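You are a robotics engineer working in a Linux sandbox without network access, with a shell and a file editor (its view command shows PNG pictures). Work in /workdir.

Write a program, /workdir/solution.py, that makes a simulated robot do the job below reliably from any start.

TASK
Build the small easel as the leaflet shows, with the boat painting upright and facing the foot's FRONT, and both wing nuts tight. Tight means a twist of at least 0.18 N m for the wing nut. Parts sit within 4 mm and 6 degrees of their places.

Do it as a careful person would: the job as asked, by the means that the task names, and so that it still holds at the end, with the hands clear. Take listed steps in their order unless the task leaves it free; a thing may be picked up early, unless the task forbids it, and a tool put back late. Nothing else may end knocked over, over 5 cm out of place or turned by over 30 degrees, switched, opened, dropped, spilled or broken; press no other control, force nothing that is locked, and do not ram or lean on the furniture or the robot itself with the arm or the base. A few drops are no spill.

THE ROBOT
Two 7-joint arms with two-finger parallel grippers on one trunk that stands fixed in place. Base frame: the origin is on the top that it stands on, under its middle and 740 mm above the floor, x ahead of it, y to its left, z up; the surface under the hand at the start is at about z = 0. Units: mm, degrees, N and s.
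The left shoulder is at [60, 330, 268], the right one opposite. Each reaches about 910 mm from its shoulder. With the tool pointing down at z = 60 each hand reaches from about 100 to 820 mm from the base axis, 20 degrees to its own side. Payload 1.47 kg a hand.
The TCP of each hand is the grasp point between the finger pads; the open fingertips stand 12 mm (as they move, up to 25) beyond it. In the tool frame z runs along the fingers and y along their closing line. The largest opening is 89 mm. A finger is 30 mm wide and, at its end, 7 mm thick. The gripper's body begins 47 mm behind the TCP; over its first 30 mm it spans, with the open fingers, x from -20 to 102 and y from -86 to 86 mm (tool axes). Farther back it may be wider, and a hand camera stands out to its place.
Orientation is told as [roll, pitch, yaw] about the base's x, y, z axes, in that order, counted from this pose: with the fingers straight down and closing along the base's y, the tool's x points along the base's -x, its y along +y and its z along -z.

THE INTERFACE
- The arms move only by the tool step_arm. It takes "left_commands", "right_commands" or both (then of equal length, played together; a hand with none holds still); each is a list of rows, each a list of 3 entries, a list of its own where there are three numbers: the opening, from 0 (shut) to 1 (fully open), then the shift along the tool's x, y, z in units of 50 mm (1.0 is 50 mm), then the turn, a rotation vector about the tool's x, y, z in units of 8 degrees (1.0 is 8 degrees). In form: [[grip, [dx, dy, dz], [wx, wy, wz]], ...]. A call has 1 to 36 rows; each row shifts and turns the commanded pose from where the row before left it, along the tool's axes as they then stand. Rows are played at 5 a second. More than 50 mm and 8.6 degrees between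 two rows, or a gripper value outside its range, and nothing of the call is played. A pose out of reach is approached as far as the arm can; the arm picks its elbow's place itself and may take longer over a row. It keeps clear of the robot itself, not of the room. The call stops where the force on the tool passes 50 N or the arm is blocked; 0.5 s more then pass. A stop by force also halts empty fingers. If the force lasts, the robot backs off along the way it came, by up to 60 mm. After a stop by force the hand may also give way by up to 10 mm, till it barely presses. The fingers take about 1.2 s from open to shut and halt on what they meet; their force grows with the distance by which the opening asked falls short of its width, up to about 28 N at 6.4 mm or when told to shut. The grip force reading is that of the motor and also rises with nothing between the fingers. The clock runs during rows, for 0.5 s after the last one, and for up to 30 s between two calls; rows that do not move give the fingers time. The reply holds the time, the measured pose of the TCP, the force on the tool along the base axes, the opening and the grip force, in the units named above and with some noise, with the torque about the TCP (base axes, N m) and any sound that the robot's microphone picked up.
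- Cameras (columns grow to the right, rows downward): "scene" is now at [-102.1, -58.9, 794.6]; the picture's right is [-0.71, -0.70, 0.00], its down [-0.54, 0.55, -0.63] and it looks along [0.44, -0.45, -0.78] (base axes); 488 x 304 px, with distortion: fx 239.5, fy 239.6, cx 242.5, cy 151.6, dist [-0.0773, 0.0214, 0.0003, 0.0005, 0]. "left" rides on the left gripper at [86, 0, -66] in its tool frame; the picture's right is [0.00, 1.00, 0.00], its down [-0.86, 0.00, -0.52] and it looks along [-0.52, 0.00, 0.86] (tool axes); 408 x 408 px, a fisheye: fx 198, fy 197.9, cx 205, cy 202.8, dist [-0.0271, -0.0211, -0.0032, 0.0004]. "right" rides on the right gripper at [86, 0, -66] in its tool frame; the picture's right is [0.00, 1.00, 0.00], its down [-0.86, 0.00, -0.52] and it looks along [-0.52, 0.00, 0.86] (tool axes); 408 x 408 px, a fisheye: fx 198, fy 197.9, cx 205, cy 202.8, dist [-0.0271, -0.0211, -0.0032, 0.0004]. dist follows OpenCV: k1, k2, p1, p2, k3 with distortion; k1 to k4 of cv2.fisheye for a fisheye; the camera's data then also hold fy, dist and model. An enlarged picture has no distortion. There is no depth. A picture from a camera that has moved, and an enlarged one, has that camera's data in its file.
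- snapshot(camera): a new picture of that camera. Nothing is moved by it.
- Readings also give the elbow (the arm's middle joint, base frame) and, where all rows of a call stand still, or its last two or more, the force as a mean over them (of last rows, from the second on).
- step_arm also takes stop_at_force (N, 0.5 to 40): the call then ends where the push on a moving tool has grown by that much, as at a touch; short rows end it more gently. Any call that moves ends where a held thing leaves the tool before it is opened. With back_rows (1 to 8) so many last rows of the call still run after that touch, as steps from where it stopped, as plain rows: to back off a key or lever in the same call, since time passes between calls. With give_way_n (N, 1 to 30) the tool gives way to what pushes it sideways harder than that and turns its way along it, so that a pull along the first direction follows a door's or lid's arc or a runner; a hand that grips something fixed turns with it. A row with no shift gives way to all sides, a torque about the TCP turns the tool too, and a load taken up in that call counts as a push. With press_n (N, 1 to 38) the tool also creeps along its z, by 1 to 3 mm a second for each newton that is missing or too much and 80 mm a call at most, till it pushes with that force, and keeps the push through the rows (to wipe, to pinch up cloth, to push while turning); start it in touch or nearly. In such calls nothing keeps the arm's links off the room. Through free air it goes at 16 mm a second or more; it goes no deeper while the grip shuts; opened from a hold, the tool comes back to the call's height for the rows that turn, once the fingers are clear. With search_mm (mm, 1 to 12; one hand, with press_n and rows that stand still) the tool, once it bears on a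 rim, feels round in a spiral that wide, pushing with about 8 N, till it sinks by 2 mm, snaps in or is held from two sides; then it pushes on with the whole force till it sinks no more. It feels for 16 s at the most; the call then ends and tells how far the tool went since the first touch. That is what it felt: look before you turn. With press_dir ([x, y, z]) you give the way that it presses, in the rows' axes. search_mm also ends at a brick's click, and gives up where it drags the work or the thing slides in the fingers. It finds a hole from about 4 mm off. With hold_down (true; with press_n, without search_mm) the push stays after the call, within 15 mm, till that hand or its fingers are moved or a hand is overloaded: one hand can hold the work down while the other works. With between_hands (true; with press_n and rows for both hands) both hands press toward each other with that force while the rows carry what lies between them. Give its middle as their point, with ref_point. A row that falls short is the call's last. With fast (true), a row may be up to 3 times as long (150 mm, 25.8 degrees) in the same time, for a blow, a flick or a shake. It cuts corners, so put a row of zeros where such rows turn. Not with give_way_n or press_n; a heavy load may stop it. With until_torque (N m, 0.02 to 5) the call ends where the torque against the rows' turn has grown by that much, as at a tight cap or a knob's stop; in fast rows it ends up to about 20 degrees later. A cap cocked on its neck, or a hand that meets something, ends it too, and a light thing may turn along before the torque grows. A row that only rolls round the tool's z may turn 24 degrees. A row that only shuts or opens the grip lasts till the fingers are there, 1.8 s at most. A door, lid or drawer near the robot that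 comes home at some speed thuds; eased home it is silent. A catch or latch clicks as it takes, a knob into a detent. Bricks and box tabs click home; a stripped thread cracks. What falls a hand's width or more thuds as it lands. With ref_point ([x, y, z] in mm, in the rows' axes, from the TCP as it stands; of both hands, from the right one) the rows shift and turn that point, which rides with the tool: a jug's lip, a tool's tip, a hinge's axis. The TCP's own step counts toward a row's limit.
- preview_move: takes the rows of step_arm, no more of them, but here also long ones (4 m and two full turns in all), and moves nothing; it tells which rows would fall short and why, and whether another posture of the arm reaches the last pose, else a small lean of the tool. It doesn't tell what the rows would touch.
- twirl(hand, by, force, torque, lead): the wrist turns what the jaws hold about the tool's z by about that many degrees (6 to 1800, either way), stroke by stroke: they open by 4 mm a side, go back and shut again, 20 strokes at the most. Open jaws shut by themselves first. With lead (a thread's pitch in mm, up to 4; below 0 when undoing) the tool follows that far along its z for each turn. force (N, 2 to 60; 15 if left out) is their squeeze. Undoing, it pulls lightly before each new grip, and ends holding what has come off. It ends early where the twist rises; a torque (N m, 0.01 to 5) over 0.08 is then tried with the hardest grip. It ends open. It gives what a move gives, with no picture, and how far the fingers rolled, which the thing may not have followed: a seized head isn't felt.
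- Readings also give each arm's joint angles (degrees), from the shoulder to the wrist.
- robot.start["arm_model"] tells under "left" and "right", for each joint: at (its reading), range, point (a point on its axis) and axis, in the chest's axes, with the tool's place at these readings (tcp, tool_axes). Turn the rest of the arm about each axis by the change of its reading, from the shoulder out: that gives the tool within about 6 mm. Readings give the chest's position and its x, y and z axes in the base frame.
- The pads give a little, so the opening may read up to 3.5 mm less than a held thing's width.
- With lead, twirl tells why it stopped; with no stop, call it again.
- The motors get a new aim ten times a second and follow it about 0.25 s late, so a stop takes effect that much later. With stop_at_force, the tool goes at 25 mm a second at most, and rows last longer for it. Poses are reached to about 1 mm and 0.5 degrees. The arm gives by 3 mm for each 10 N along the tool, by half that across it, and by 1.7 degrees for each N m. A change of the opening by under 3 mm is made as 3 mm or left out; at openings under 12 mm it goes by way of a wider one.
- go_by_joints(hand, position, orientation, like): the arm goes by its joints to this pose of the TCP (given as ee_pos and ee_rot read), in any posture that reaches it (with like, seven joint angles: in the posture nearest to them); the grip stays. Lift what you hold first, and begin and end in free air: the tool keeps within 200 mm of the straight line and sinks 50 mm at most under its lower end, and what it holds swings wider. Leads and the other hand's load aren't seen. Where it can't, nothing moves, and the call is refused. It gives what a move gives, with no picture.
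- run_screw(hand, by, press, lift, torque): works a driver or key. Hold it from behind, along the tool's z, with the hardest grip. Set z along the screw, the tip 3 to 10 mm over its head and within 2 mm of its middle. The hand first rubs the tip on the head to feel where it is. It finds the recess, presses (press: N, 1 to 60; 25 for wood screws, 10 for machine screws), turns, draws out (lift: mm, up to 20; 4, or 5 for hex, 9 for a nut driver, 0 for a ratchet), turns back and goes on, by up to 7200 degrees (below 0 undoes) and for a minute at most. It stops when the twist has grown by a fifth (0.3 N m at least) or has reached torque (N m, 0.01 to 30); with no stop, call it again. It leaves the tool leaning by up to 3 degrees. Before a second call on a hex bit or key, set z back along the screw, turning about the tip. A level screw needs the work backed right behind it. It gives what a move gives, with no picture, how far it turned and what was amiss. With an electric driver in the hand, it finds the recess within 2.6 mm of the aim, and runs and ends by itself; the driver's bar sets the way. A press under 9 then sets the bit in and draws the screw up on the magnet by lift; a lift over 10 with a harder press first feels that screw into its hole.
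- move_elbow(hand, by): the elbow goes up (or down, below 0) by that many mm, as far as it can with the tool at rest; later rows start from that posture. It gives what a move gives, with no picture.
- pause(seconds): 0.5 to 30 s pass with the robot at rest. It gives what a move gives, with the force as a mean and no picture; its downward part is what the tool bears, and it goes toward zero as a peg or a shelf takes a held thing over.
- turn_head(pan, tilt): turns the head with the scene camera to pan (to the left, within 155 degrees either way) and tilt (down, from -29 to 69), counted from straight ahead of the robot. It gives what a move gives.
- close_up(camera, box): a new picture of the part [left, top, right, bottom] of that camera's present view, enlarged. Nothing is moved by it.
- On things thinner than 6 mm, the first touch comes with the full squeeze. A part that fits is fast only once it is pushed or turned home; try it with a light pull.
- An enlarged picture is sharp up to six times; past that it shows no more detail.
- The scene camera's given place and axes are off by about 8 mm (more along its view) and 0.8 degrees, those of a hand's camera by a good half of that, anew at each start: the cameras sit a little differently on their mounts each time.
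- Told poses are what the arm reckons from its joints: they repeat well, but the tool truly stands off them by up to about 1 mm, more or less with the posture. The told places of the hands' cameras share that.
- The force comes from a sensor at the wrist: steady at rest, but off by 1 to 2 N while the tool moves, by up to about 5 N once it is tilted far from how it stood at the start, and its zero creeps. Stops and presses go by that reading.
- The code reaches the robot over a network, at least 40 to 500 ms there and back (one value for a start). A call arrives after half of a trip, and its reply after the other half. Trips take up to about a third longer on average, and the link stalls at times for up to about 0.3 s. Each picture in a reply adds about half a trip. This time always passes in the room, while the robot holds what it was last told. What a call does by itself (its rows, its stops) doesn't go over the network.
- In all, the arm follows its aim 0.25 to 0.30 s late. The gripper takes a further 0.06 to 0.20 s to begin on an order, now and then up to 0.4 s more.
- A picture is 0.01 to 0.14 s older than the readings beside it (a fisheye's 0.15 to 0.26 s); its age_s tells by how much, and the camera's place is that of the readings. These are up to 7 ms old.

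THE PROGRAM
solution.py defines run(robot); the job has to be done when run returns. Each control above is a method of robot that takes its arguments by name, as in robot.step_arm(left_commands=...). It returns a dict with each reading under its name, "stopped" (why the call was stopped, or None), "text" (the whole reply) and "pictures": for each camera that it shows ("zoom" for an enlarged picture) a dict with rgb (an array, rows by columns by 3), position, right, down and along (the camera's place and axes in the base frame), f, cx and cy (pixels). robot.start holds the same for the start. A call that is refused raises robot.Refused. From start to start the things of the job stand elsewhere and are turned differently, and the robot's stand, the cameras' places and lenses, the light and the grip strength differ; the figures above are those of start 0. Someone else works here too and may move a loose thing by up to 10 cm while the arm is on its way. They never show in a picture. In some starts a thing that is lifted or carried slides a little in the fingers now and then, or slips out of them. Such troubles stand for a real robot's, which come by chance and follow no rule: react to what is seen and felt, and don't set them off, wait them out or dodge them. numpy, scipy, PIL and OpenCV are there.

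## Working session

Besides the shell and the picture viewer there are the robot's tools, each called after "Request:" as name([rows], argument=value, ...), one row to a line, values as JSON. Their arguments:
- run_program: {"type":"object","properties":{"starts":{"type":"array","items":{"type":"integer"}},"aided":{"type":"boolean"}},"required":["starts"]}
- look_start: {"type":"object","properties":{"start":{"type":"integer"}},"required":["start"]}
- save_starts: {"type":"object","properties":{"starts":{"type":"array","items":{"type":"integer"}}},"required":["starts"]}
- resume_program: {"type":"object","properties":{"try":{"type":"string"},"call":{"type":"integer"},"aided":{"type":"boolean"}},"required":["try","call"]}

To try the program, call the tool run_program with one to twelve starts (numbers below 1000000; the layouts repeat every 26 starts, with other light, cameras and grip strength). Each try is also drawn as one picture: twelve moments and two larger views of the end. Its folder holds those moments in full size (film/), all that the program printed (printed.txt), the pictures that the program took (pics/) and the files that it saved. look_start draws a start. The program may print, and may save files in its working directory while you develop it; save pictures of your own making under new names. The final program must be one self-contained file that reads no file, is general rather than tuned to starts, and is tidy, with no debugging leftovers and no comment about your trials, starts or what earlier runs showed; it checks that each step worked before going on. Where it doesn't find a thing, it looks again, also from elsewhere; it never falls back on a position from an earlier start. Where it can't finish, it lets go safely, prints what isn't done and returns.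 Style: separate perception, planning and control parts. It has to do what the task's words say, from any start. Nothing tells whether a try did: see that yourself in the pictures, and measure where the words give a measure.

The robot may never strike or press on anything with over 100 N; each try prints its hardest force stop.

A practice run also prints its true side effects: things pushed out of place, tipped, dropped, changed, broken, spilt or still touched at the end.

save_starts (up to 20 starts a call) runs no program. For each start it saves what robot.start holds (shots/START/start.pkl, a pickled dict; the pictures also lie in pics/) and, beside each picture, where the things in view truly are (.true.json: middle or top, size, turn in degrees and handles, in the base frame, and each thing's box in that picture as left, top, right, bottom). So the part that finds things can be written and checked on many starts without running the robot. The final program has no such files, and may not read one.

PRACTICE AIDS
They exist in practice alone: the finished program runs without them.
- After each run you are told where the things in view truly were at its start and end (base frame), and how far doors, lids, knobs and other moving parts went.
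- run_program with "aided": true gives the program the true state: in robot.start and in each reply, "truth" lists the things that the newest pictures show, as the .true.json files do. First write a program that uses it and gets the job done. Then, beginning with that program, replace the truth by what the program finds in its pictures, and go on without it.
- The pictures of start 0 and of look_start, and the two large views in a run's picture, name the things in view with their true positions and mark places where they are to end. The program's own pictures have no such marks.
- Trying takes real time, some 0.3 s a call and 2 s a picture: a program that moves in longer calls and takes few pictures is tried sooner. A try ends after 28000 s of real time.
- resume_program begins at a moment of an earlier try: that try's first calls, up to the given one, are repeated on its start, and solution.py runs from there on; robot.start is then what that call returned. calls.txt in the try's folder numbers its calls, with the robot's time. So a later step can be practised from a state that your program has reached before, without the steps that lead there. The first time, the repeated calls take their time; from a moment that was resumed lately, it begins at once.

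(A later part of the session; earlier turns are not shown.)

```bash
cd /workdir/dev; cat src/d_vision.py src/e_search.py
```

```text
# ======================================================================================
# Perception, part 1: pictures, and fitting shapes to their edges
# ======================================================================================

class View:
    """A picture with its camera. `mount` is how the camera truly sits against its told pose."""

    def __init__(self, picture, mount=None, blockers=()):
        self.picture = picture
        self.rgb = picture['rgb']
        self.told = pose(picture['position'], np.c_[picture['right'], picture['down'], picture['along']])
        self.mount = np.eye(4) if mount is None else mount
        self.blockers = list(blockers)
        self.size = np.array(self.rgb.shape[1::-1])
        self.smooth = cv2.GaussianBlur(self.rgb.astype(np.float32), (0, 0), 0.7)

    @property
    def camera(self):
        return self.told @ self.mount

    def pixels(self, local):
        """Where points, given in the camera's frame, lie in the picture."""
        p = self.picture
        x, y, z = np.moveaxis(local, -1, 0)
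        if p.get('model') == 'fisheye':
            r = np.hypot(x, y) + 1e-9
            t = np.minimum(np.arctan2(r, z), 1.3)
            gain = t * np.polyval(np.r_[p['dist'][::-1], 1], t * t) / r
        else:
            gain = 1 / np.maximum(z, 1e-3)
            if 'dist' in p:
                r2 = np.minimum((x * x + y * y) * gain * gain, 2.5)
                gain = gain * (1 + p['dist'][0] * r2 + p['dist'][1] * r2 * r2)
        return np.stack([p['f'] * x * gain + p['cx'], p.get('fy', p['f']) * y * gain + p['cy']], -1)

    def project(self, points):
        return self.pixels(apply(inverse(self.camera), points))

    def within(self, pixels, border=3):
        inside = ((pixels > border) & (pixels < self.size - 1 - border)).all(-1)
        if self.picture.get('model') == 'fisheye':
            inside &= np.linalg.norm(pixels - self.size / 2, axis=-1) < self.size[0] / 2 - 6 - border
        return inside

    def clear(self, points, things=()):
        """Which points are hidden neither by the gripper nor by the (shape, pose) pairs."""
        seen = np.ones(len(points), bool)
        for shape, T in self.blockers + list(things):
            back = inverse(T)
            seen[seen] = ~shape.hides(apply(back, points[seen]), apply(back, self.camera[:3, 3]))
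        return seen

    def sample(self, pixels):
        flat = np.clip(pixels, -9, 9999).astype(np.float32).reshape(len(pixels), -1, 2)
        values = cv2.remap(self.smooth, flat[..., 0], flat[..., 1], cv2.INTER_LINEAR, borderMode=cv2.BORDER_REPLICATE)
        return values.reshape(pixels.shape[:-1] + (3,))


def tones(rgb):
    """Lightness, red against blue, and green against both, on a scale that the exposure does not change."""
    return np.log(rgb + 12) @ np.array([[1 / 3, 1, -0.5], [1 / 3, 0, 1], [1 / 3, -1, -0.5]], np.float32)


def warmth(tone):
    """From 0 to 1, how much a colour is that of wood or brass and not that of the grey table."""
    return np.clip((tone[..., 1] - 0.17) / 0.24, 0, 1)


def white_balance(rgb):
    """The gains that take the colour cast out of a camera's pictures, from one whose lighter half is mostly grey."""
    pixels = rgb.reshape(-1, 3).astype(float)
    light = pixels[pixels.sum(1) >= np.percentile(pixels.sum(1), 60)] + 1
    return 1 / np.median(light / light.mean(1, keepdims=True), 0)


class EdgeScan:
    """The edges of a shape that a view should show, with the picture's contrast across each."""

    STEPS = 2

    def __init__(self, view, shape, T, pivot, reach, others=()):
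        edges = shape.edges
        to_camera = inverse(view.camera) @ T
        eye = inverse(to_camera)[:3, 3]
        sight = unit(eye - edges[:, :3])
        first, second = np.sum(edges[:, 6:9] * sight, 1), np.sum(edges[:, 9:12] * sight, 1)
        kind = edges[:, 12]
        grazing = np.select([kind == Shape.ROUND, kind == Shape.RIDGE], [0, 0.06], 0)
        best, worst = np.maximum(first, second), np.minimum(first, second)
        outline = (best > grazing) & (worst < grazing) & np.isin(kind, (Shape.RIDGE, Shape.ROUND))
        keep = outline | ((worst > grazing) & (kind != Shape.ROUND))
        keep &= np.abs(np.sum(edges[:, 3:6] * sight, 1)) < 0.97
        local = apply(to_camera, edges[:, :3])
        keep &= (local[:, 2] > 5) & view.within(view.pixels(local))
        keep[keep] = ~shape.hides(edges[keep, :3], eye)
        keep[keep] = view.clear(apply(T, edges[keep, :3]), others)
        self.view, self.count = view, int(keep.sum())
        if not self.count:
            return
        edges, local, self.outline = edges[keep], local[keep], outline[keep]
        self.points, self.pixels = edges[:, :3], view.pixels(local)
        slope = np.stack([view.pixels(local + 0.01 * axis) - self.pixels for axis in np.eye(3)], -1) / 0.01
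        along = unit(np.einsum('nij,nj->ni', slope, edges[:, 3:6] @ to_camera[:3, :3].T))
        normals = np.c_[-along[:, 1], along[:, 0]]
        across = np.einsum('ni,nij->nj', normals, slope)
        outward = np.sum(across * ((edges[:, 6:9] + edges[:, 9:12]) @ to_camera[:3, :3].T), 1)
        flip = np.where(outward < 0, -1.0, 1.0)[:, None]
        self.normals, self.scale = normals * flip, np.linalg.norm(across, axis=1)
        across = unit(across * flip) @ (inverse(pivot) @ view.camera)[:3, :3].T
        self.jacobian = np.c_[across, np.radians(np.cross(apply(inverse(pivot) @ T, self.points), across))]
        self._read(along, int(np.clip(np.ceil(reach * np.median(self.scale)), 3, 70)))
        self.warm = edges[:, 13] > 0
        sides = np.where(self.outline[:, None], self.inner, np.minimum(self.inner, self.outer))
        self.contrast *= np.where(self.warm[:, None], 0.15 + 0.85 * sides, 1)

    def _read(self, along, half):
        k = self.STEPS
        offsets = np.arange(-(half + 2) * k, (half + 2) * k + 1) / k
        lines = self.pixels[:, None] + offsets[:, None] * self.normals[:, None]
        colours = sum(self.view.sample(lines + side * along[:, None]) for side in (-1.5, 0, 1.5)) / 3
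        profile = tones(colours)
        self.steepness = np.linalg.norm(colours[:, 3 * k:-k] - colours[:, k:-3 * k], axis=2)
        self.offsets = offsets[2 * k:-2 * k]
        self.inner, self.outer = warmth(profile[:, :-4 * k]), warmth(profile[:, 4 * k:])
        change = profile[:, 3 * k:-k] - profile[:, k:-3 * k]
        self.contrast = np.linalg.norm(change, axis=2) * self.view.within(lines[:, 2 * k:-2 * k], 1)

    def votes(self, twists, blur):
        """How well the picture bears out each small motion of the shape."""
        merit = np.clip((self.contrast - 0.02) / 0.16, 0, 1)
        merit += 0.7 * (self.outline & self.warm)[:, None] * np.clip(self.inner - self.outer, 0, 1)
        width = max(blur * np.median(self.scale) * self.STEPS, 1)
        merit = cv2.dilate(merit.astype(np.float32), np.ones((1, int(width) | 1), np.uint8))
        merit = cv2.GaussianBlur(merit, (int(4 * width) | 1, 1), 0.7 * width)
        merit[:, [0, -1]] = 0
        moved = (twists @ (self.jacobian * self.scale[:, None] * self.STEPS).T).round().astype(int)
        columns = np.clip(moved + merit.shape[1] // 2, 0, merit.shape[1] - 1)
        return merit[np.arange(self.count), columns].sum(1)

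    def nearest(self, spread):
        """For each point the likeliest edge: how many mm off it lies, and how far to trust it."""
        c = self.contrast
        peak = np.zeros_like(c, bool)
        peak[:, 1:-1] = (c[:, 1:-1] >= c[:, :-2]) & (c[:, 1:-1] > c[:, 2:])
        width = np.maximum(spread * self.scale, 1.2)[:, None]
        merit = peak * np.clip(c - 0.02, 0, 0.25) * np.exp(-0.5 * (self.offsets / width) ** 2)
        rows, best = np.arange(self.count), np.clip(merit.argmax(1), 2, c.shape[1] - 3)
        trust = np.clip((c[rows, best] - 0.025) / 0.07, 0, 1) * (merit.max(1) > 1e-4)
        best += np.argmax([self.steepness[rows, best + d] for d in (-1, 0, 1)], 0) - 1
        before, at, after = (self.steepness[rows, best + d] for d in (-1, 0, 1))
        fine = np.clip(0.5 * (before - after) / np.minimum(before - 2 * at + after, -1e-9), -1, 1)
        return (self.offsets[best] + fine / self.STEPS) / self.scale, trust


@dataclass
class Fit:
    """A fitted pose; `support` is the share of the outline in view that the pictures bear out, `merit` how sharply."""

    pose: np.ndarray
    support: float = 0.0
    merit: float = 0.0
    points: int = 0
    information: np.ndarray = None


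def fit_shape(shape, guess, views, spread, pivot=None, others=()):
    """Fit a shape's pose to the views.

    `spread` tells how far off the guess may be: three shifts and three turns in the axes of
    `pivot`, which is by default the shape's middle with the base's axes.
    """
    pivot = pose(apply(guess, shape.middle)) if pivot is None else pivot
    spread = np.asarray(spread, float)
    levers = np.linalg.norm(np.cross(apply(inverse(pivot) @ guess, shape.corners)[:, None], np.eye(3)), axis=2).max(0)
    sway = np.hypot(spread[:3].max(), 0.7 * np.max(np.radians(spread[3:]) * levers))
    twist = np.zeros(6)
    chance = np.random.default_rng(0)

    def scans(reach):
        moved = pivot @ twist_pose(twist)
        found = [EdgeScan(view, shape, moved @ inverse(pivot) @ guess, pose(moved[:3, 3], pivot[:3, :3]), reach, others)
                 for view in views]
        return [scan for scan in found if scan.count]

    share = 1.0
    while sway * share > 0.5:
        trials = chance.normal(size=(700, 6)) * spread * share
        trials[0] = 0
        found = scans(3 * sway * share)
        if not found:
            return Fit(guess)
        votes = sum(scan.votes(trials, 0.22 * sway * share) for scan in found) / sum(scan.count for scan in found)
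        twist += trials[np.argmax(votes - 0.003 * np.sum(((twist + trials) / spread) ** 2, 1))]
        share *= 0.45
    for width in (1.2, 0.8, 0.6, 0.45, 0.45):
        found = scans(2.5 * width)
        if not found:
            return Fit(guess)
        misses, trust = np.concatenate([scan.nearest(width) for scan in found], 1)
        scale, outline, jacobian = (np.concatenate([getattr(scan, name) for scan in found])
                                    for name in ('scale', 'outline', 'jacobian'))
        noise = np.hypot(0.5, 0.9 / scale)
        weight = trust / (1 + (misses / np.maximum(width, 0.8 / scale)) ** 2) ** 2 / noise ** 2 * min(1, 100 / len(scale))
        # Blur makes a whole outline look wider or narrower, which must not be taken for distance.
        swell = 0.4 * outline / scale
        shared = weight * swell / np.sqrt(1 + weight @ swell ** 2)
        weighted = jacobian.T * weight - np.outer(jacobian.T @ shared, shared)
        information = weighted @ jacobian
        twist += np.linalg.solve(information + np.diag(spread ** -2), weighted @ misses - twist / spread ** 2)
    agrees = (np.abs(misses) < np.maximum(0.7, 1.2 / scale)) & (trust > 0.2)
    return Fit(pivot @ twist_pose(twist) @ inverse(pivot) @ guess,
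               agrees[outline].sum() / max(outline.sum(), 12), np.mean(trust / (1 + (2 * misses / noise) ** 2)),
               int(agrees.sum()), information)


def calibrate(shape, guess, groups):
    """How the hand's camera sits on its mount, from groups of views of one thing; and the thing's pose."""
    pivot = pose(apply(guess, shape.middle))
    arm_error = np.diag([0.3] * 3 + [0.1] * 3) ** 2
    state = np.zeros(12)

    def unpack(values):
        return twist_pose(values[:6]), pivot @ twist_pose(values[6:]) @ inverse(pivot) @ guess

    def misses(values):
        mount, T = unpack(values)
        parts = [values[:6] / [4, 4, 4, 0.6, 0.6, 0.6], [(T[2, 3] / 0.7)], T[2, :2] / 0.003]
        for view, fit, weight in fits:
            seen = view.camera @ inverse(view.told @ mount) @ T
            parts.append(weight @ pose_twist(inverse(pivot) @ seen @ inverse(fit.pose) @ pivot))
        return np.concatenate(parts)

    for spread in ([7, 7, 5, 0.6, 0.6, 2], [2, 2, 2, 0.5, 0.5, 0.5], [0.9, 0.9, 0.9, 0.3, 0.3, 0.3]):
        mount, T = unpack(state)
        fits = []
        for views in groups:
            for view in views:
                view.mount = mount
            fit = fit_shape(shape, T, views, spread, pivot)
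            if fit.support > 0.55:
                doubt = np.linalg.inv(fit.information + 1e-3 * np.eye(6)) + arm_error
                fits.append((views[0], fit, np.linalg.cholesky(np.linalg.inv(doubt)).T))
        state = least_squares(misses, state, loss='soft_l1').x
    print('calib', len(fits), state.round(2), np.abs(misses(state)[9:]).reshape(-1, 6).max(1).round(1), [round(f.support, 2) for _, f, _ in fits])  # DEV
    return unpack(state) if len(fits) >= 3 else None


# ======================================================================================
# Perception, part 2: finding the things on the table
# ======================================================================================

def disc(radius):
    return cv2.getStructuringElement(cv2.MORPH_ELLIPSE, (2 * radius + 1, 2 * radius + 1))


def footprint(solids, size):
    """The cells of a map that the solids, given in cells, cover as seen from above."""
    covered = np.zeros(size, np.uint8)
    for solid in solids:
        cv2.fillConvexPoly(covered, cv2.convexHull(np.int32(solid[:, 1::-1].round())), 1)
    return covered


def silhouettes(view, things):
    """The pixels of a view that the things cover."""
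    covered = np.zeros(view.size[::-1], np.uint8)
    for corners in (apply(thing.pose, solid) for thing in things for solid in thing.kind.shape.solids):
        pixels = view.project((corners[:, None] + corners).reshape(-1, 3) / 2)
        cv2.fillConvexPoly(covered, cv2.convexHull(np.int32(pixels.round())), 1)
    return cv2.dilate(covered, disc(1))


def light_cue(tone):
    return tone[..., 0]


def ink_cue(tone):
    """How much darker than the paper round it a pixel is."""
    light = light_cue(tone)
    return np.clip((cv2.morphologyEx(light, cv2.MORPH_CLOSE, np.ones((31, 31), np.uint8)) - light - 0.1) / 0.4, 0, 1)


def grey_edge_cue(tone):
    """How much the lightness changes at a pixel that is away from all colour."""
    spread = cv2.morphologyEx(light_cue(tone), cv2.MORPH_GRADIENT, np.ones((3, 3), np.uint8))
    return np.clip((spread - 0.06) / 0.16, 0, 1) * (1 - cv2.dilate(warmth(tone), np.ones((5, 5), np.uint8)))


@dataclass
class Pattern:
    """Points, in levels of equal height, where a cue should be strong (weight above 0) or absent (below 0)."""

    cue: callable
    points: np.ndarray
    weights: np.ndarray

    @classmethod
    def of(cls, cue, present, absent):
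        return cls(cue, np.vstack([present, absent]),
                   np.r_[np.full(len(present), 1 / len(present)), np.full(len(absent), -1 / len(absent))])


@functools.lru_cache(maxsize=None)
def pattern(kind, rest):
    """How a thing that lies in this way shows on the table map: by its outline or, the leaflet, by its drawings."""
    if kind is LEAFLET:
        points = np.array([(x, 0, z) for x in range(-200, 201, 3) for z in LEAFLET_LINES])
        inked = np.array([any(left <= x <= right for left, right in LEAFLET_LINES[z]) for x, _, z in points])
        return Pattern.of(ink_cue, apply(BOARD, points[inked]), apply(BOARD, points[~inked]))
    covered = footprint([apply(kind.resting(170, 170, 0, rest), solid) for solid in kind.shape.solids], (340, 340))
    away = cv2.distanceTransform(1 - covered, cv2.DIST_L2, 3)
    cue, height, near, far = (grey_edge_cue, 24, 12, 26) if kind is CUP else (warmth, 12, 4, 11)
    present, absent = (np.c_[np.argwhere(cells) - 170, np.full(cells.sum(), height)] for cells in (covered > 0, (away > near) & (away < far)))
    return Pattern.of(cue, present, absent)


@dataclass(eq=False)
class Guess:
    """Where a thing may lie, and how well the table map bears that out."""

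    kind: Kind
    rest: int
    x: float
    y: float
    yaw: float
    score: float
    height: float = 0.0

    def thing(self, turned=0.0):
        if self.kind is LEAFLET:
            return Thing(LEAFLET, shift(self.x, self.y) @ turn(Z, self.yaw), ROUGH)
        return Thing(self.kind, shift(z=self.height) @ self.kind.resting(self.x, self.y, self.yaw + turned, self.rest), ROUGH)

    def boxes(self):
        return self.kind.shape.boxes.at(self.thing().pose)

    def overlaps(self, boxes):
        return self.boxes.gaps(boxes).min() < -6


class TableMap:
    """What several views show of a part of the table, laid out as if seen from straight above."""

    CELL = 3.0

    def __init__(self, views, area, screens=(), known=()):
        self.views, self.screens = views, screens
        self.grid = np.stack(np.meshgrid(*(np.arange(*span, self.CELL) for span in area[:2]), 0.0, indexing='ij'), -1)[:, :, 0]
        self.cues, self.layers = {}, {}
        self.unexplained = [np.float32(1 - silhouettes(view, known)) for view in views]

    def layer(self, cue, height):
        """A cue's mean over the views on a level plane, but for what the known things explain.

        Steep views count most, and screened ones not at all.
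        """
        if cue not in self.cues:
            self.cues[cue] = [cue(tones(view.smooth)) for view in self.views]
        if (cue, height) not in self.layers:
            points = self.grid + Z * height
            few = points[::4, ::4]
            total, weights = np.zeros((2, *points.shape[:2]))
            for view, picture, unexplained in zip(self.views, self.cues[cue], self.unexplained):
                pixels = view.project(points).astype(np.float32)
                weight = view.clear(few.reshape(-1, 3), self.screens).reshape(few.shape[:2])
                weight = cv2.erode(weight.astype(np.float32), np.ones((5, 5))) * unit(view.camera[:3, 3] - few)[..., 2] ** 4
                weight = cv2.resize(weight, points.shape[1::-1]) * view.within(pixels)
                share = 1 if cue is light_cue else cv2.remap(unexplained, pixels, None, cv2.INTER_LINEAR)
                total += weight * share * cv2.remap(picture, pixels, None, cv2.INTER_LINEAR)
                weights += weight * (0.15 + 0.85 * share)
            self.layers[cue, height] = (total / (weights + 1e-4)).astype(np.float32)
        return self.layers[cue, height]

    def table(self):
        """The cells within the outline of the largest light patch, which is the table's top, and those well inside it."""
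        light = self.layer(light_cue, 0)
        patches = cv2.morphologyEx(np.uint8(light > np.percentile(light, 93) - 0.27), cv2.MORPH_OPEN, np.ones((5, 5), np.uint8))
        _, labels, sizes, _ = cv2.connectedComponentsWithStats(patches)
        top = np.uint8(labels == 1 + sizes[1:, cv2.CC_STAT_AREA].argmax())
        outline = cv2.dilate(cv2.fillConvexPoly(0 * top, cv2.convexHull(cv2.findNonZero(top)), 1), disc(4))
        return outline, cv2.erode(cv2.dilate(top, disc(20)), disc(24)) | cv2.erode(outline, disc(30))

    def matches(self, marks, yaw, lift):
        """How well the pattern, turned by this angle and lifted by so much, fits at each cell."""
        points = apply(turn(Z, yaw), marks.points)
        cells = np.round(points[:, :2] / self.CELL).astype(int)
        half = np.abs(cells).max(0)
        score = 0
        for height in np.unique(marks.points[:, 2]):
            level = marks.points[:, 2] == height
            kernel = np.zeros(2 * half + 1, np.float32)
            np.add.at(kernel, tuple((cells[level] + half).T), marks.weights[level])
            score = score + cv2.filter2D(self.layer(marks.cue, height + lift), -1, kernel, borderType=cv2.BORDER_CONSTANT)
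        return score

    def guesses(self, kind, least, turns=None, lifts=(0,)):
        """Where a thing of this kind may lie, the likeliest first."""
        size = np.ptp(kind.shape.corners, axis=0).max()
        outline, inland = self.table
        plausible = outline if size > 150 else outline * (0.4 + 0.6 * inland)
        found = []
        for rest in range(len(kind.rests) if kind is NUT else 1):
            yaws = np.arange(0, 360 / kind.likeness(rest), np.clip(900 / size, 4, 30)) if turns is None else turns
            scores = np.max([[self.matches(pattern(kind, rest), yaw, lift) for yaw in yaws] for lift in lifts], 0)
            best = scores.max(0) * plausible
            for cell in np.argwhere((best > least) & (best == cv2.dilate(best, disc(5)))):
                found.append(Guess(kind, rest, *self.grid[(*cell,)][:2], yaws[scores[(slice(None), *cell)].argmax()], best[(*cell,)]))
        return sorted(found, key=lambda guess: -guess.score)


def measure(thing, views, scene, spread, yaw_spread=None):
    """Fit a thing that stands on something level; `spread` is how far off it may be."""
    size = np.linalg.norm(np.ptp(thing.kind.shape.corners, axis=0))
    shapes = [thing.kind.shape] + [LOADED_HOLDER] * (thing.kind is HOLDER and not scene.of_kind(PAINTING))
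    rise = 0.6 * spread if thing.doubt >= ROUGH else 0.5
    spreads = [spread, spread, rise, 0.15, 0.15, yaw_spread or 100 * spread / size]
    fits = [fit_shape(shape, thing.pose, views, spreads, pose(thing.middle), scene.around(thing)) for shape in shapes]
    return max(fits, key=lambda fit: fit.support)


def locate(thing, views, scene, spread):
    """Measure a thing. The sides of a long loose part would also fit if it had been pushed along, so that is tried too."""
    fit = measure(thing, views, scene, spread)
    if not (thing.kind is PAINTING or thing.kind.ends and thing.place is None and fit.support < 0.96):
        return fit
    axes = np.roll(fit.pose[:3, :3], -np.ptp(thing.kind.shape.corners, axis=0).argmax(), 1)
    pivot, others = pose(apply(fit.pose, thing.kind.shape.middle), axes), scene.around(thing)
    pushed = [fit_shape(thing.kind.shape, pose(axes[:, 0] * way) @ fit.pose, views, [14, 1.5, 1.5, 0.5, 1, 1], pivot, others)
              for way in (0, -30, 30, -60, 60)]
    best = max(pushed, key=lambda fit: fit.support)
    return best if best.support > fit.support + 0.04 and best.points > 0.7 * fit.points and apart(best.pose, fit.pose)[0] > 3 else fit


def picture_faces_front(T, views, scene):
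    """Whether the painting's blue side is the one that this pose takes for its front; None if neither is in sight."""
    blues = []
    for side in (-1, 1):
        points = apply(T, list(itertools.product(range(-60, 61, 15), [side * 8.5], range(30, 101, 10))))
        blue = [0.0]
        for view in views:
            pixels = view.project(points)
            seen = view.within(pixels) & (unit(view.camera[:3, 3] - points) @ T[:3, 1] * side > 0.2)
            seen[seen] = view.clear(points[seen], [pair for pair in scene.around() if pair[0] is not PAINTING.shape])
            if seen.sum() > 20:
                blue.append(np.mean(tones(view.sample(pixels[seen]))[:, 1] < -0.25))
        blues.append(max(blue))
    return bool(blues[0] > blues[1]) if abs(blues[0] - blues[1]) > 0.3 else None


def seen_in_place(part, views, scene, least):
    """The pose in which the views show a part in its place on the easel, or None if they do not."""
    kind, seat = part.kind, scene.foot.pose @ part.place
    guesses, spread, slack = [seat], [1.5, 1.5, 1.5, 0.7, 0.7, 1], 0
    if kind is PAINTING:
        guesses = [seat @ shift(x=x) for x in (0, -8, 8, -16, 16)]
    if kind is NUT:
        guesses = [shift(z=-THREAD / 2) @ seat @ turn(Z, yaw) for yaw in range(0, 180, 30)]
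        spread, slack = [1.5, 1.5, 2.5, 0.3, 0.3, 15], THREAD / 2
    fits = [fit_shape(kind.shape, guess, views, spread, others=scene.around(part)) for guess in guesses]
    fit = max(fits, key=lambda fit: fit.support * fit.merit * fit.points)
    off = np.abs(apply(fit.pose, kind.shape.middle) - apply(guesses[0], kind.shape.middle)) - slack * Z
    backward = kind is PAINTING and picture_faces_front(fit.pose, views, scene) is False
    print('final', kind.name, len(views), round(fit.support, 2), fit.points, pose_twist(inverse(seat) @ fit.pose).round(1), backward)  # DEV
    return fit.pose if fit.support > least and off.max() < 4 and not backward else None


def leaflet_near(thing, views):
    """The leaflet's pose, measured anew round this one; None if the views do not bear it out."""
    x, y, yaw = *thing.pose[:2, 3], bearing(thing.pose[:3, 0])
    found = TableMap(views, box(x - 300, x + 300, y - 300, y + 300, 0, 0)).guesses(LEAFLET, 0.42, yaw + np.arange(-6, 7))
    return found[0].thing().pose if found else None


def recognise(rivals, views, scene):
    """Of the guesses for one spot, the thing that close views from above bear out best; or None."""
    best, highest = None, 0
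    if rivals[0].kind is NUT:
        rivals = [replace(rivals[0], rest=rest) for rest in range(len(NUT.rests))]
    for guess in rivals:
        for turned in range(0, 360, 45 if guess.kind is NUT else 180):
            thing = guess.thing(turned)
            fit = measure(thing, views, scene, 8, 18 if guess.kind is NUT else None)
            merit = fit.merit + 0.5 * guess.score - 0.08 * (guess.rest > 0) + 0.25 * np.log1p(fit.points) * (guess.kind in WOODEN)
            if fit.support > guess.kind.least_support and merit > highest:
                best, highest = replace(thing, pose=fit.pose), merit
    print('   recognise', [(g.kind.name, g.rest, round(float(g.score), 2)) for g in rivals][:3], '-> none') if best is None else None  # DEV
    return best


def draped(thing, scene):
    """The pose in which a thing would come to lie if it sank straight down onto the table and the low things there."""
    offsets = apply(thing.pose, thing.kind.shape.edges[::3, :3]) - thing.middle
    columns = (offsets + thing.middle) * [1, 1, 0] + np.arange(1, 60, 2)[:, None, None] * Z
    covered = np.zeros(columns.size // 3, bool)
    for other in scene:
        if other.middle[2] < 60 and np.linalg.norm(other.middle - thing.middle) < 280:
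            back = inverse(other.pose)
            covered |= other.kind.shape.hides(apply(back, columns.reshape(-1, 3)), apply(back, thing.middle + 1e5 * Z))
    heights = 2 * covered.reshape(len(columns), -1).sum(0) - offsets[:, 2]
    z, a, b = linprog([1, 0, 0], -np.c_[np.ones(len(offsets)), offsets[:, :2]], -heights, bounds=[(0, None), (-1, 1), (-1, 1)]).x
    return shift(*thing.middle[:2], z) @ turn(np.degrees(np.arctan([b, -a, 0]))) @ pose(-thing.middle) @ thing.pose


def fallen_poses(guess, scene):
    """The poses to try for a thing that may have fallen: in each rest and turn, flat on the table and on what lies there."""
    kind = guess.kind
    step, offsets = (45, [0]) if kind in (NUT, CUP) else (180, [0, -15, 15, -30, 30])
    for rest, offset in itertools.product(range(len(kind.rests)), offsets):
        for turned in range(0, 360 // kind.likeness(rest), step):
            thing = replace(guess, rest=rest).thing(turned)
            thing.pose = pose(apply(turn(Z, guess.yaw), offset * X)) @ thing.pose
            on_others = draped(thing, scene)
            if np.abs(apply(on_others - thing.pose, kind.shape.corners)).max() > 4:
                yield on_others
            if abs(offset) < 20:
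                yield thing.pose


def recognise_fallen(rivals, views, scene):
    """The same for a thing that may lie any way up or askew, from views of several sides."""
    others = sum((thing.kind.shape.boxes.at(thing.pose) for thing in scene), Boxes.of([]))
    best, highest = None, 0
    for kind, guess in {guess.kind: guess for guess in reversed(rivals)}.items():
        def fitted(T):
            spread = [5, 5, 2, 6, 6, 18] if kind in (NUT, CUP) else [8, 5, 3, 8, 2, 3]
            return fit_shape(kind.shape, T, views, spread, pose(apply(T, kind.shape.middle)) @ turn(Z, guess.yaw), scene.around())

        def rests_on_something(fit):
            lowest = kind.lowest(kind.level(fit.pose))
            return -3 < lowest < 3 or (lowest > 0 and kind.shape.boxes.at(fit.pose).gaps(others).min() < 3)

        fits = sorted(map(fitted, fallen_poses(guess, scene)), key=lambda fit: -fit.merit)
        fits = fits[:3] + list(filter(rests_on_something, fits[3:]))[:4]
        for fit in filter(rests_on_something, fits + [fitted(fit.pose) for fit in fits]):
            found = kind.level(fit.pose)
            lowest = kind.lowest(found)
            merit = fit.merit + 0.03 * (abs(found[2, :3] @ kind.rests[0][2, :3] - 1) < 1e-6)
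            print('      ', kind.name, 'sup %.2f merit %.3f low %.1f' % (fit.support, fit.merit, lowest), apply(found, kind.shape.middle).round(), found[2, :3].round(2)) if fit.support > 0.6 else None  # DEV
            if fit.support > 0.6 and merit > highest:
                best, highest = Thing(kind, shift(z=-lowest * (lowest < 3)) @ found, 1.5), merit
    return best
```

```bash
cd /workdir/dev; cat src/h_control.py src/i_worker.py
```

```text
# ======================================================================================
# Control, part 1: one arm, its jaws and its camera
# ======================================================================================

class Setback(Exception):
    """A move or a step did not go as it should."""


class Arm:
    ROWS_A_CALL = 36

    def __init__(self, robot, hand):
        self.robot, self.hand = robot, hand
        self.readings = robot.start
        self.chain = Chain(robot.start, hand)
        self.lens = View(robot.start['pictures'][hand])
        self.gains = white_balance(self.lens.rgb)
        self.mount = np.eye(4)
        self.grip = 1.0
        self.at_rest = True
        self.aim = self.tool

    def _read(self, name):
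        return np.array(self.readings[f'{self.hand}_{name}'], float)

    @property
    def tool(self):
        return pose(self._read('ee_pos'), Rotation.from_euler('xyz', self._read('ee_rot'), degrees=True).as_matrix() @ TOOL_DOWN)

    @property
    def posture(self):
        return self._read('joint angles')

    @property
    def roll(self):
        return self.chain.roll(self.posture)

    @property
    def opening(self):
        return float(self._read('gripper_width'))

    @property
    def force(self):
        return self._read('contact_force')

    @property
    def torque(self):
        return self._read('ft_torque')

    def _move(self, control, **arguments):
        """Returns why the move was stopped, or None."""
        self.readings = control(**arguments)
        self.at_rest = False
        return self.readings['stopped']

    def rest(self):
        if not self.at_rest:
            self.readings = self.robot.pause(seconds=0.5)
            self.at_rest = True

    def row(self, motion=np.eye(4)):
        return [self.grip, (motion[:3, 3] / 50).tolist(), (rotation_vector(motion) / 8).tolist()]

    def play(self, rows, **options):
        for first in range(0, len(rows), self.ROWS_A_CALL):
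            stopped = self._move(self.robot.step_arm, **{f'{self.hand}_commands': rows[first:first + self.ROWS_A_CALL]}, **options)
            if stopped:
                return stopped
        return None

    def follow(self, poses, **options):
        """Lead the tool through the poses. The rows start from the pose last aimed at, which is finer than the arm's steps."""
        poses = [self.aim] + list(poses)
        stopped = self.play([self.row(inverse(a) @ b) for a, b in zip(poses, poses[1:])], **options)
        self.aim = poses[-1]
        if stopped:
            way = np.vstack([line(a, b, 0.2) for a, b in zip(poses, poses[1:])])
            misses = np.linalg.norm((way - self.tool)[:, :3] * [30, 30, 30, 1], axis=(1, 2))
            self.aim = way[misses.argmin()] if misses.min() < 1.5 else self.tool
        return stopped

    def glide(self, goal, step=20.0, **options):
        """Move the tool in a straight line, `step` mm a row at most."""
        distance, angle = apart(self.aim, goal)
        count = int(max(distance / step, angle / 6)) + 1
        return self.follow([between(self.aim, goal, (k + 1) / count) for k in range(count)], **options)

    def hold_at(self, goal):
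        """Bring the tool to rest at a nearby pose in free air, as closely as the arm can."""
        for _ in range(3):
            if self.glide(goal, step=10):
                raise Setback('the hand met something')
            self.rest()
            distance, angle = apart(self.tool, goal)
            if distance < 1.0 and angle < 0.6:
                return
            print('resync', round(distance, 2), round(angle, 2))  # DEV
            self.aim = self.tool
        if distance > 2.5 or angle > 1.5:
            raise Setback('the arm falls short of its aim')

    def swing(self, posture):
        """Go by the joints, in pieces short enough for the way to be the planned one."""
        start = self.posture
        pieces = int(np.max(np.abs(posture - start) / [35, 30, 35, 35, 60, 50, 100])) + 1
        for first, last in itertools.pairwise(np.linspace(start, posture, pieces + 1)):
            tools = self.chain.forward(np.linspace(first, last, int(np.abs(last - first).max() / 2.5) + 2))[0]
            angles = Rotation.from_matrix(tools[-1, :3, :3] @ TOOL_DOWN).as_euler('xyz', degrees=True)
            before, self.aim = self.aim, tools[-1]
            try:
                stopped = self._move(self.robot.go_by_joints, hand=self.hand, position=tools[-1, :3, 3].tolist(),
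                                     orientation=angles.tolist(), like=last.tolist())
            except self.robot.Refused:
                print('REFUSED', first.round(), last.round())  # DEV
                self.aim = before
                stopped = self.follow(tools[1:])
            if stopped:
                self.aim = self.tool
                raise Setback(f'the arm was stopped on its way: {stopped}')

    def jaws(self, opening):
        self.grip = float(np.clip(opening / WIDEST, 0, 1))
        self.play([self.row()])

    def _view(self, picture):
        balanced = np.uint8(np.clip(picture['rgb'] * self.gains + 0.5, 0, 255))
        return View(dict(picture, rgb=balanced), self.mount, [(hand_shape(round(self.opening)), self.tool)])

    def snapshot(self):
        self.rest()
        return self._view(self.robot.snapshot(camera=self.hand)['pictures'][self.hand])

    def close_up(self, points, margin=8):
        """An enlarged picture of the part of the view where the points lie."""
        self.rest()
        pixels = self.lens.pixels(apply(inverse(self.tool @ CAMERA @ self.mount), points))
        pixels = np.clip(pixels, 30, self.lens.size - 30)
        half = np.clip(np.ptp(pixels, axis=0).max() / 2 + margin, 30, 140)
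        middle = np.clip((pixels.min(0) + pixels.max(0)) / 2, half + 8, self.lens.size - half - 8)
        frame = np.r_[middle - half, middle + half].round().astype(int).tolist()
        return self._view(self.robot.close_up(camera=self.hand, box=frame)['pictures']['zoom'])


# ======================================================================================
# Control, part 2: getting about, looking, taking and putting down
# ======================================================================================

# How far a thing may have moved in the fingers, and how much better a picture must bear that out to be believed.
SLIDES = [([0.6, 0.5, 0.6, 0.3, 0.4, 0.3], 0), ([0.7, 0.6, 5, 0.4, 4, 0.3], 0.04), ([6, 0.7, 6, 0.5, 6, 0.5], 0.1)]
SWINGS = [([0.5, 0.5, 0.3, 0.3, 2.5, 0.3], 0)]


class Worker:
    """The working arm, with what it knows of the things on the table."""

    def __init__(self, robot):
        self.arm, self.idle = Arm(robot, 'right'), Arm(robot, 'left')
        self.scene = Scene()
        self.planner = Planner(self.arm.chain, trunk_boxes(self.arm.chain, self.idle.chain), self.scene)
        self.held = self.hold = None
        self.way_out, self.way_back = [], None
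        self.parked = False

    @property
    def bulk(self):
        hand = hand_boxes(round(self.arm.opening))
        return hand + self.held.kind.shape.boxes.at(inverse(self.hold.tool)) if self.held else hand

    # ---- getting about

    def travel(self, posture):
        arm = self.arm
        way = self.planner.way(arm.posture, posture, self.bulk, self.planner.obstacles([self.held]), bool(self.held))
        if way is None:
            raise Setback('there is no free way for the arm')
        departure, postures, arrival = way
        self.glide(departure)
        for posture in postures:
            arm.swing(posture)
            self.check_hold()
        self.glide(arrival)

    def glide(self, goal, **options):
        distance, angle = apart(self.arm.aim, goal)
        stopped = self.arm.glide(goal, **options) if distance > 1.5 or angle > 1 else None
        self.check_hold()
        if stopped:
            raise Setback(f'the hand was stopped: {stopped}')

    def visit(self, target, distance, slants, **choice):
        """Go where the camera sees the target; tells whether there is such a place."""
        postures = self.planner.stations(target, distance, slants, self.bulk, **choice)
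        if not len(postures):
            return False
        effort = self.planner.strain(postures) + np.abs(postures - self.arm.posture).max(1) / 40
        self.travel(postures[effort.argmin()])
        return True

    # ---- looking

    def pictures(self, *spots, wide=True):
        """A wide picture, and a close-up of each set of points."""
        views = [self.arm.snapshot()] if wide else []
        views += [self.arm.close_up(points) for points in spots]
        for view in views if self.held else ():
            view.blockers.append((self.held.kind.shape, self.arm.tool @ inverse(self.hold.tool)))
        return views

    def sight(self, thing, around, wide=True):
        """Measure a thing from where the hand is; tells whether it is about where it was thought to be."""
        points = apply(thing.pose, thing.kind.shape.edges[:, :3])
        away = np.linalg.norm(points - around, axis=1)
        views = self.pictures(points[away < max(100, away.min() + 40)], wide=wide)
        fit = locate(thing, views, self.scene, 2 + 1.5 * thing.doubt)
        note('sight', thing, fit, views)  # DEV
        if fit.support < 0.5:
            return False
        self.scene.move(thing, fit.pose)
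        thing.doubt = min(thing.doubt, 1.0)
        return True

    def measure_hold(self, ways=SLIDES):
        """Measure how the held thing sits between the fingers, and whether it has slid in one of these ways."""
        shape = self.held.kind.shape
        self.arm.rest()
        tool = self.arm.tool
        points = apply(inverse(self.hold.tool), shape.edges[:, :3])
        view = self.arm.close_up(apply(tool, points[points[:, 0] > min(10, points[:, 0].max() - 30)]), margin=20)
        guess, pivot = tool @ inverse(self.hold.tool), tool @ shift(z=fingertip_depth(self.hold.width) - 6)
        pivot = pivot @ turn(Y, np.degrees(np.arctan2(-tool[2, 0], -tool[2, 2])))
        fits = [fit_shape(shape, guess, [view], spread, pivot) for spread, _ in ways]
        print('   ', [(round(float(f.support), 2), round(float(f.merit), 3), pose_twist(inverse(pivot) @ f.pose @ inverse(guess) @ pivot)[::2].round(1).tolist()) for f in fits])  # DEV
        fit = fits[np.argmax([fit.merit - margin for fit, (_, margin) in zip(fits, ways)])]
        self.held.pose = guess  # DEV
        note('hold' if fit is fits[0] else 'SLID', self.held, fit, [view], pivot)  # DEV
        if fit.support < 0.45:
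            raise Setback(f'the {self.held.kind.name} does not sit in the fingers as it should')
        self.held.pose, self.hold = fit.pose, replace(self.hold, tool=inverse(fit.pose) @ tool)

    # ---- taking and putting down

    @property
    def holding(self):
        return self.held is not None and -min(6, self.hold.width / 2) < self.arm.opening - self.hold.width < 2.5

    def check_hold(self):
        if self.held:
            self.held.pose = self.arm.tool @ inverse(self.hold.tool)
            if not self.holding:
                raise Setback(f'the {self.held.kind.name} is not between the fingers')

    def reach_round(self, transfer):
        """Take a last look at the thing, and lower the open fingers round it."""
        arm, thing, grasp = self.arm, transfer.thing, transfer.grasp
        planned = thing.pose @ grasp.tool
        self.travel(transfer.hover)
        arm.jaws(transfer.opening + 10)
        if not self.sight(thing, planned[:3, 3]):
            raise Setback(f'the {thing.kind.name} is not where it was')
        tool = thing.kind.level(thing.pose) @ grasp.tool
        if max(apart(tool, planned)) > 10:
            raise Setback(f'the {thing.kind.name} has moved')
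        arm.jaws(transfer.opening)
        arm.hold_at(raised(tool, 30))
        if arm.glide(tool, stop_at_force=6):
            note('touch', arm.tool[2, 3] - tool[2, 3], arm.force)  # DEV
            if arm.tool[2, 3] > tool[2, 3] + 2.5:
                raise Setback(f'the fingers met something over the {thing.kind.name}')
        if not self.sight(thing, tool[:3, 3], wide=False) or apart(thing.pose @ grasp.tool, tool)[0] > 12:
            raise Setback(f'the {thing.kind.name} has moved between the fingers')

    def close_on(self, thing, grasp):
        arm = self.arm
        arm.jaws(0)
        arm.rest()
        grip = inverse(thing.pose) @ arm.tool
        centred = grip @ shift(y=(inverse(grip) @ grasp.tool)[1, 3])
        self.held, self.hold = thing, replace(grasp, tool=pose(centred[:3, 3], grasp.tool[:3, :3]))
        note('closed', arm.opening, arm.force, pose_twist(inverse(grasp.tool) @ grip))  # DEV
        self.check_hold()

    def take(self, transfer):
        thing = transfer.thing
        self.reach_round(transfer)
        headroom = self.planner.headroom(thing)
        if headroom == LIFT and (thing.kind is PAINTING or thing.kind.lowest(thing.pose) < 2):
            self.way_back = transfer.hover, thing.pose
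        self.close_on(thing, transfer.grasp)
        self.glide(raised(self.arm.aim, headroom), step=12)
        drop_test(self, transfer)  # DEV

    def withdraw(self):
        clear = self.planner.escape(self.arm.aim, self.bulk, self.planner.obstacles([self.held]), self.arm.posture)
        self.glide(self.arm.aim @ shift(z=-40) if clear is None else clear, stop_at_force=4)

    def release(self, spare=8):
        """Open the fingers if they are shut, and draw the hand back."""
        if not self.arm.grip:
            self.arm.jaws(self.arm.opening + spare)
        self.held = self.hold = None
        self.way_out, self.way_back = [], None
        self.withdraw()

    def put_down(self, target):
        arm, thing = self.arm, self.held
        tool = letting_go(thing.kind, self.hold, target)
        arm.hold_at(raised(tool, 30))
        arm.glide(raised(tool, -4), step=4, stop_at_force=4)
        arm.rest()
        self.check_hold()
        note('put', pose_twist(inverse(target) @ thing.pose), arm.force)  # DEV
        if arm.tool[2, 3] > tool[2, 3] + 6:
            raise Setback(f'something lies where the {thing.kind.name} was to go')
        thing.pose, thing.doubt = target, 1.0
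        self.release()
        thing.doubt = 4.0
        if not self.sight(thing, self.arm.tool[:3, 3]):
            raise Setback(f'the {thing.kind.name} does not lie as it was meant to')

    def pull(self, transfer):
        arm, thing, grasp = self.arm, transfer.thing, transfer.grasp
        self.reach_round(transfer)
        if grasp.closes:
            arm.jaws(0)
        stopped = arm.glide(transfer.target @ grasp.tool, step=6, stop_at_force=20)
        arm.rest()
        note('pulled', stopped, arm.force, arm.opening)  # DEV
        slack = pose(unit(grasp.tool[:3, 2] * [1, 1, 0]) * (0 if grasp.closes else 5))
        self.scene.move(thing, thing.kind.level(arm.aim @ inverse(grasp.tool) @ slack))
        arm.jaws(transfer.opening)
        self.glide(raised(thing.pose @ slack @ inverse(thing.pose) @ arm.aim, HOVER))
        thing.doubt = 8.0
        if not self.sight(thing, arm.tool[:3, 3]):
            raise Setback(f'the {thing.kind.name} did not come along')

    def roll_over(self, target):
        """Give the held part to the left hand in this pose, which rolls it the right way up, and take it back."""
        arm, left, thing = self.arm, self.idle, self.held
        end = min(thing.kind.ends, key=lambda end: apart(target @ end.tool, CLUTCHES[0])[0])
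        arm.hold_at(target @ self.hold.tool)
        self.parked = False
        left.swing(left.chain.postures(target @ end.tool @ shift(z=-80))[0][0, 0])
        left.jaws(end.width + 22)
        if left.glide(target @ end.tool, stop_at_force=6):
            raise Setback(f'the left hand met the {thing.kind.name}')
        left.jaws(0)
        if abs(left.opening - end.width) > 4:
            raise Setback(f'the left hand has no hold of the {thing.kind.name}')
        arm.jaws(arm.opening + 22)
        self.held = self.hold = self.way_back = None
        self.glide(raised(arm.aim, 80), stop_at_force=6)
        clutch = max(CLUTCHES, key=lambda clutch: (clutch @ inverse(end.tool))[2, :3] @ thing.kind.rests[0][2, :3])
        left.swing(left.chain.postures(clutch)[0][0, 0])
        thing.pose = clutch @ inverse(end.tool)
        grasp = self.planner.taking_back(thing, arm.aim)
        if grasp is None:
            raise Setback(f'the {thing.kind.name} cannot be taken back from the left hand')
        arm.jaws(grasp.width + 22)
        self.glide(raised(thing.pose @ grasp.tool, HOVER))
        self.glide(thing.pose @ grasp.tool, stop_at_force=6)
        self.close_on(thing, grasp)
        self.park()
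        self.lay_down()

    def park(self):
        """Bring the left arm out of the way; what it alone holds is first lowered to the table."""
        left = self.idle
        if not left.grip and left.opening > 8 and not self.holding:
            left.glide(raised(left.aim, -left.aim[2, 3]), stop_at_force=4)
        left.jaws(WIDEST)
        if left.glide(left.tool @ shift(z=-70), stop_at_force=15):
            raise Setback('the left hand met something as it drew back')
        left.swing(PARKED)
        self.parked = True

    def move(self, transfer):
        """Bring a thing to another place on the table."""
        note('move', transfer.thing.kind.name, transfer.entry is None, transfer.cost, transfer.hover.round())  # DEV
        if transfer.entry is None:
            self.pull(transfer)
            return
        self.take(transfer)
        self.travel(transfer.entry)
        self.measure_hold()
        if transfer.thing.kind.lowest(transfer.target) > HOVER:
            self.roll_over(transfer.target)
        else:
            self.put_down(transfer.target)

    def lay_down(self):
        """Lay the held thing back where it was taken, or else on a free spot."""
        way, self.way_back = self.way_back or self.planner.laying_down(self.held, self.hold), None
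        if way:
            self.travel(way[0])
            self.put_down(way[1])

    def free_hands(self):
        """Park the left arm. Lay down what the right hand still holds, or else just open it and draw it back."""
        self.arm.rest()
        self.arm.aim = self.arm.tool
        if not self.parked:
            self.park()
        way_out, self.way_out = self.way_out, []
        for tool in way_out if self.holding else ():
            self.glide(tool, stop_at_force=15)
        if self.holding:
            with contextlib.suppress(Setback):
                self.lay_down()
        if self.holding:
            self.arm.glide(raised(self.arm.aim, -self.arm.aim[2, 3]), stop_at_force=4)
        if self.held:
            self.scene.remove(self.held)
        self.release()
```

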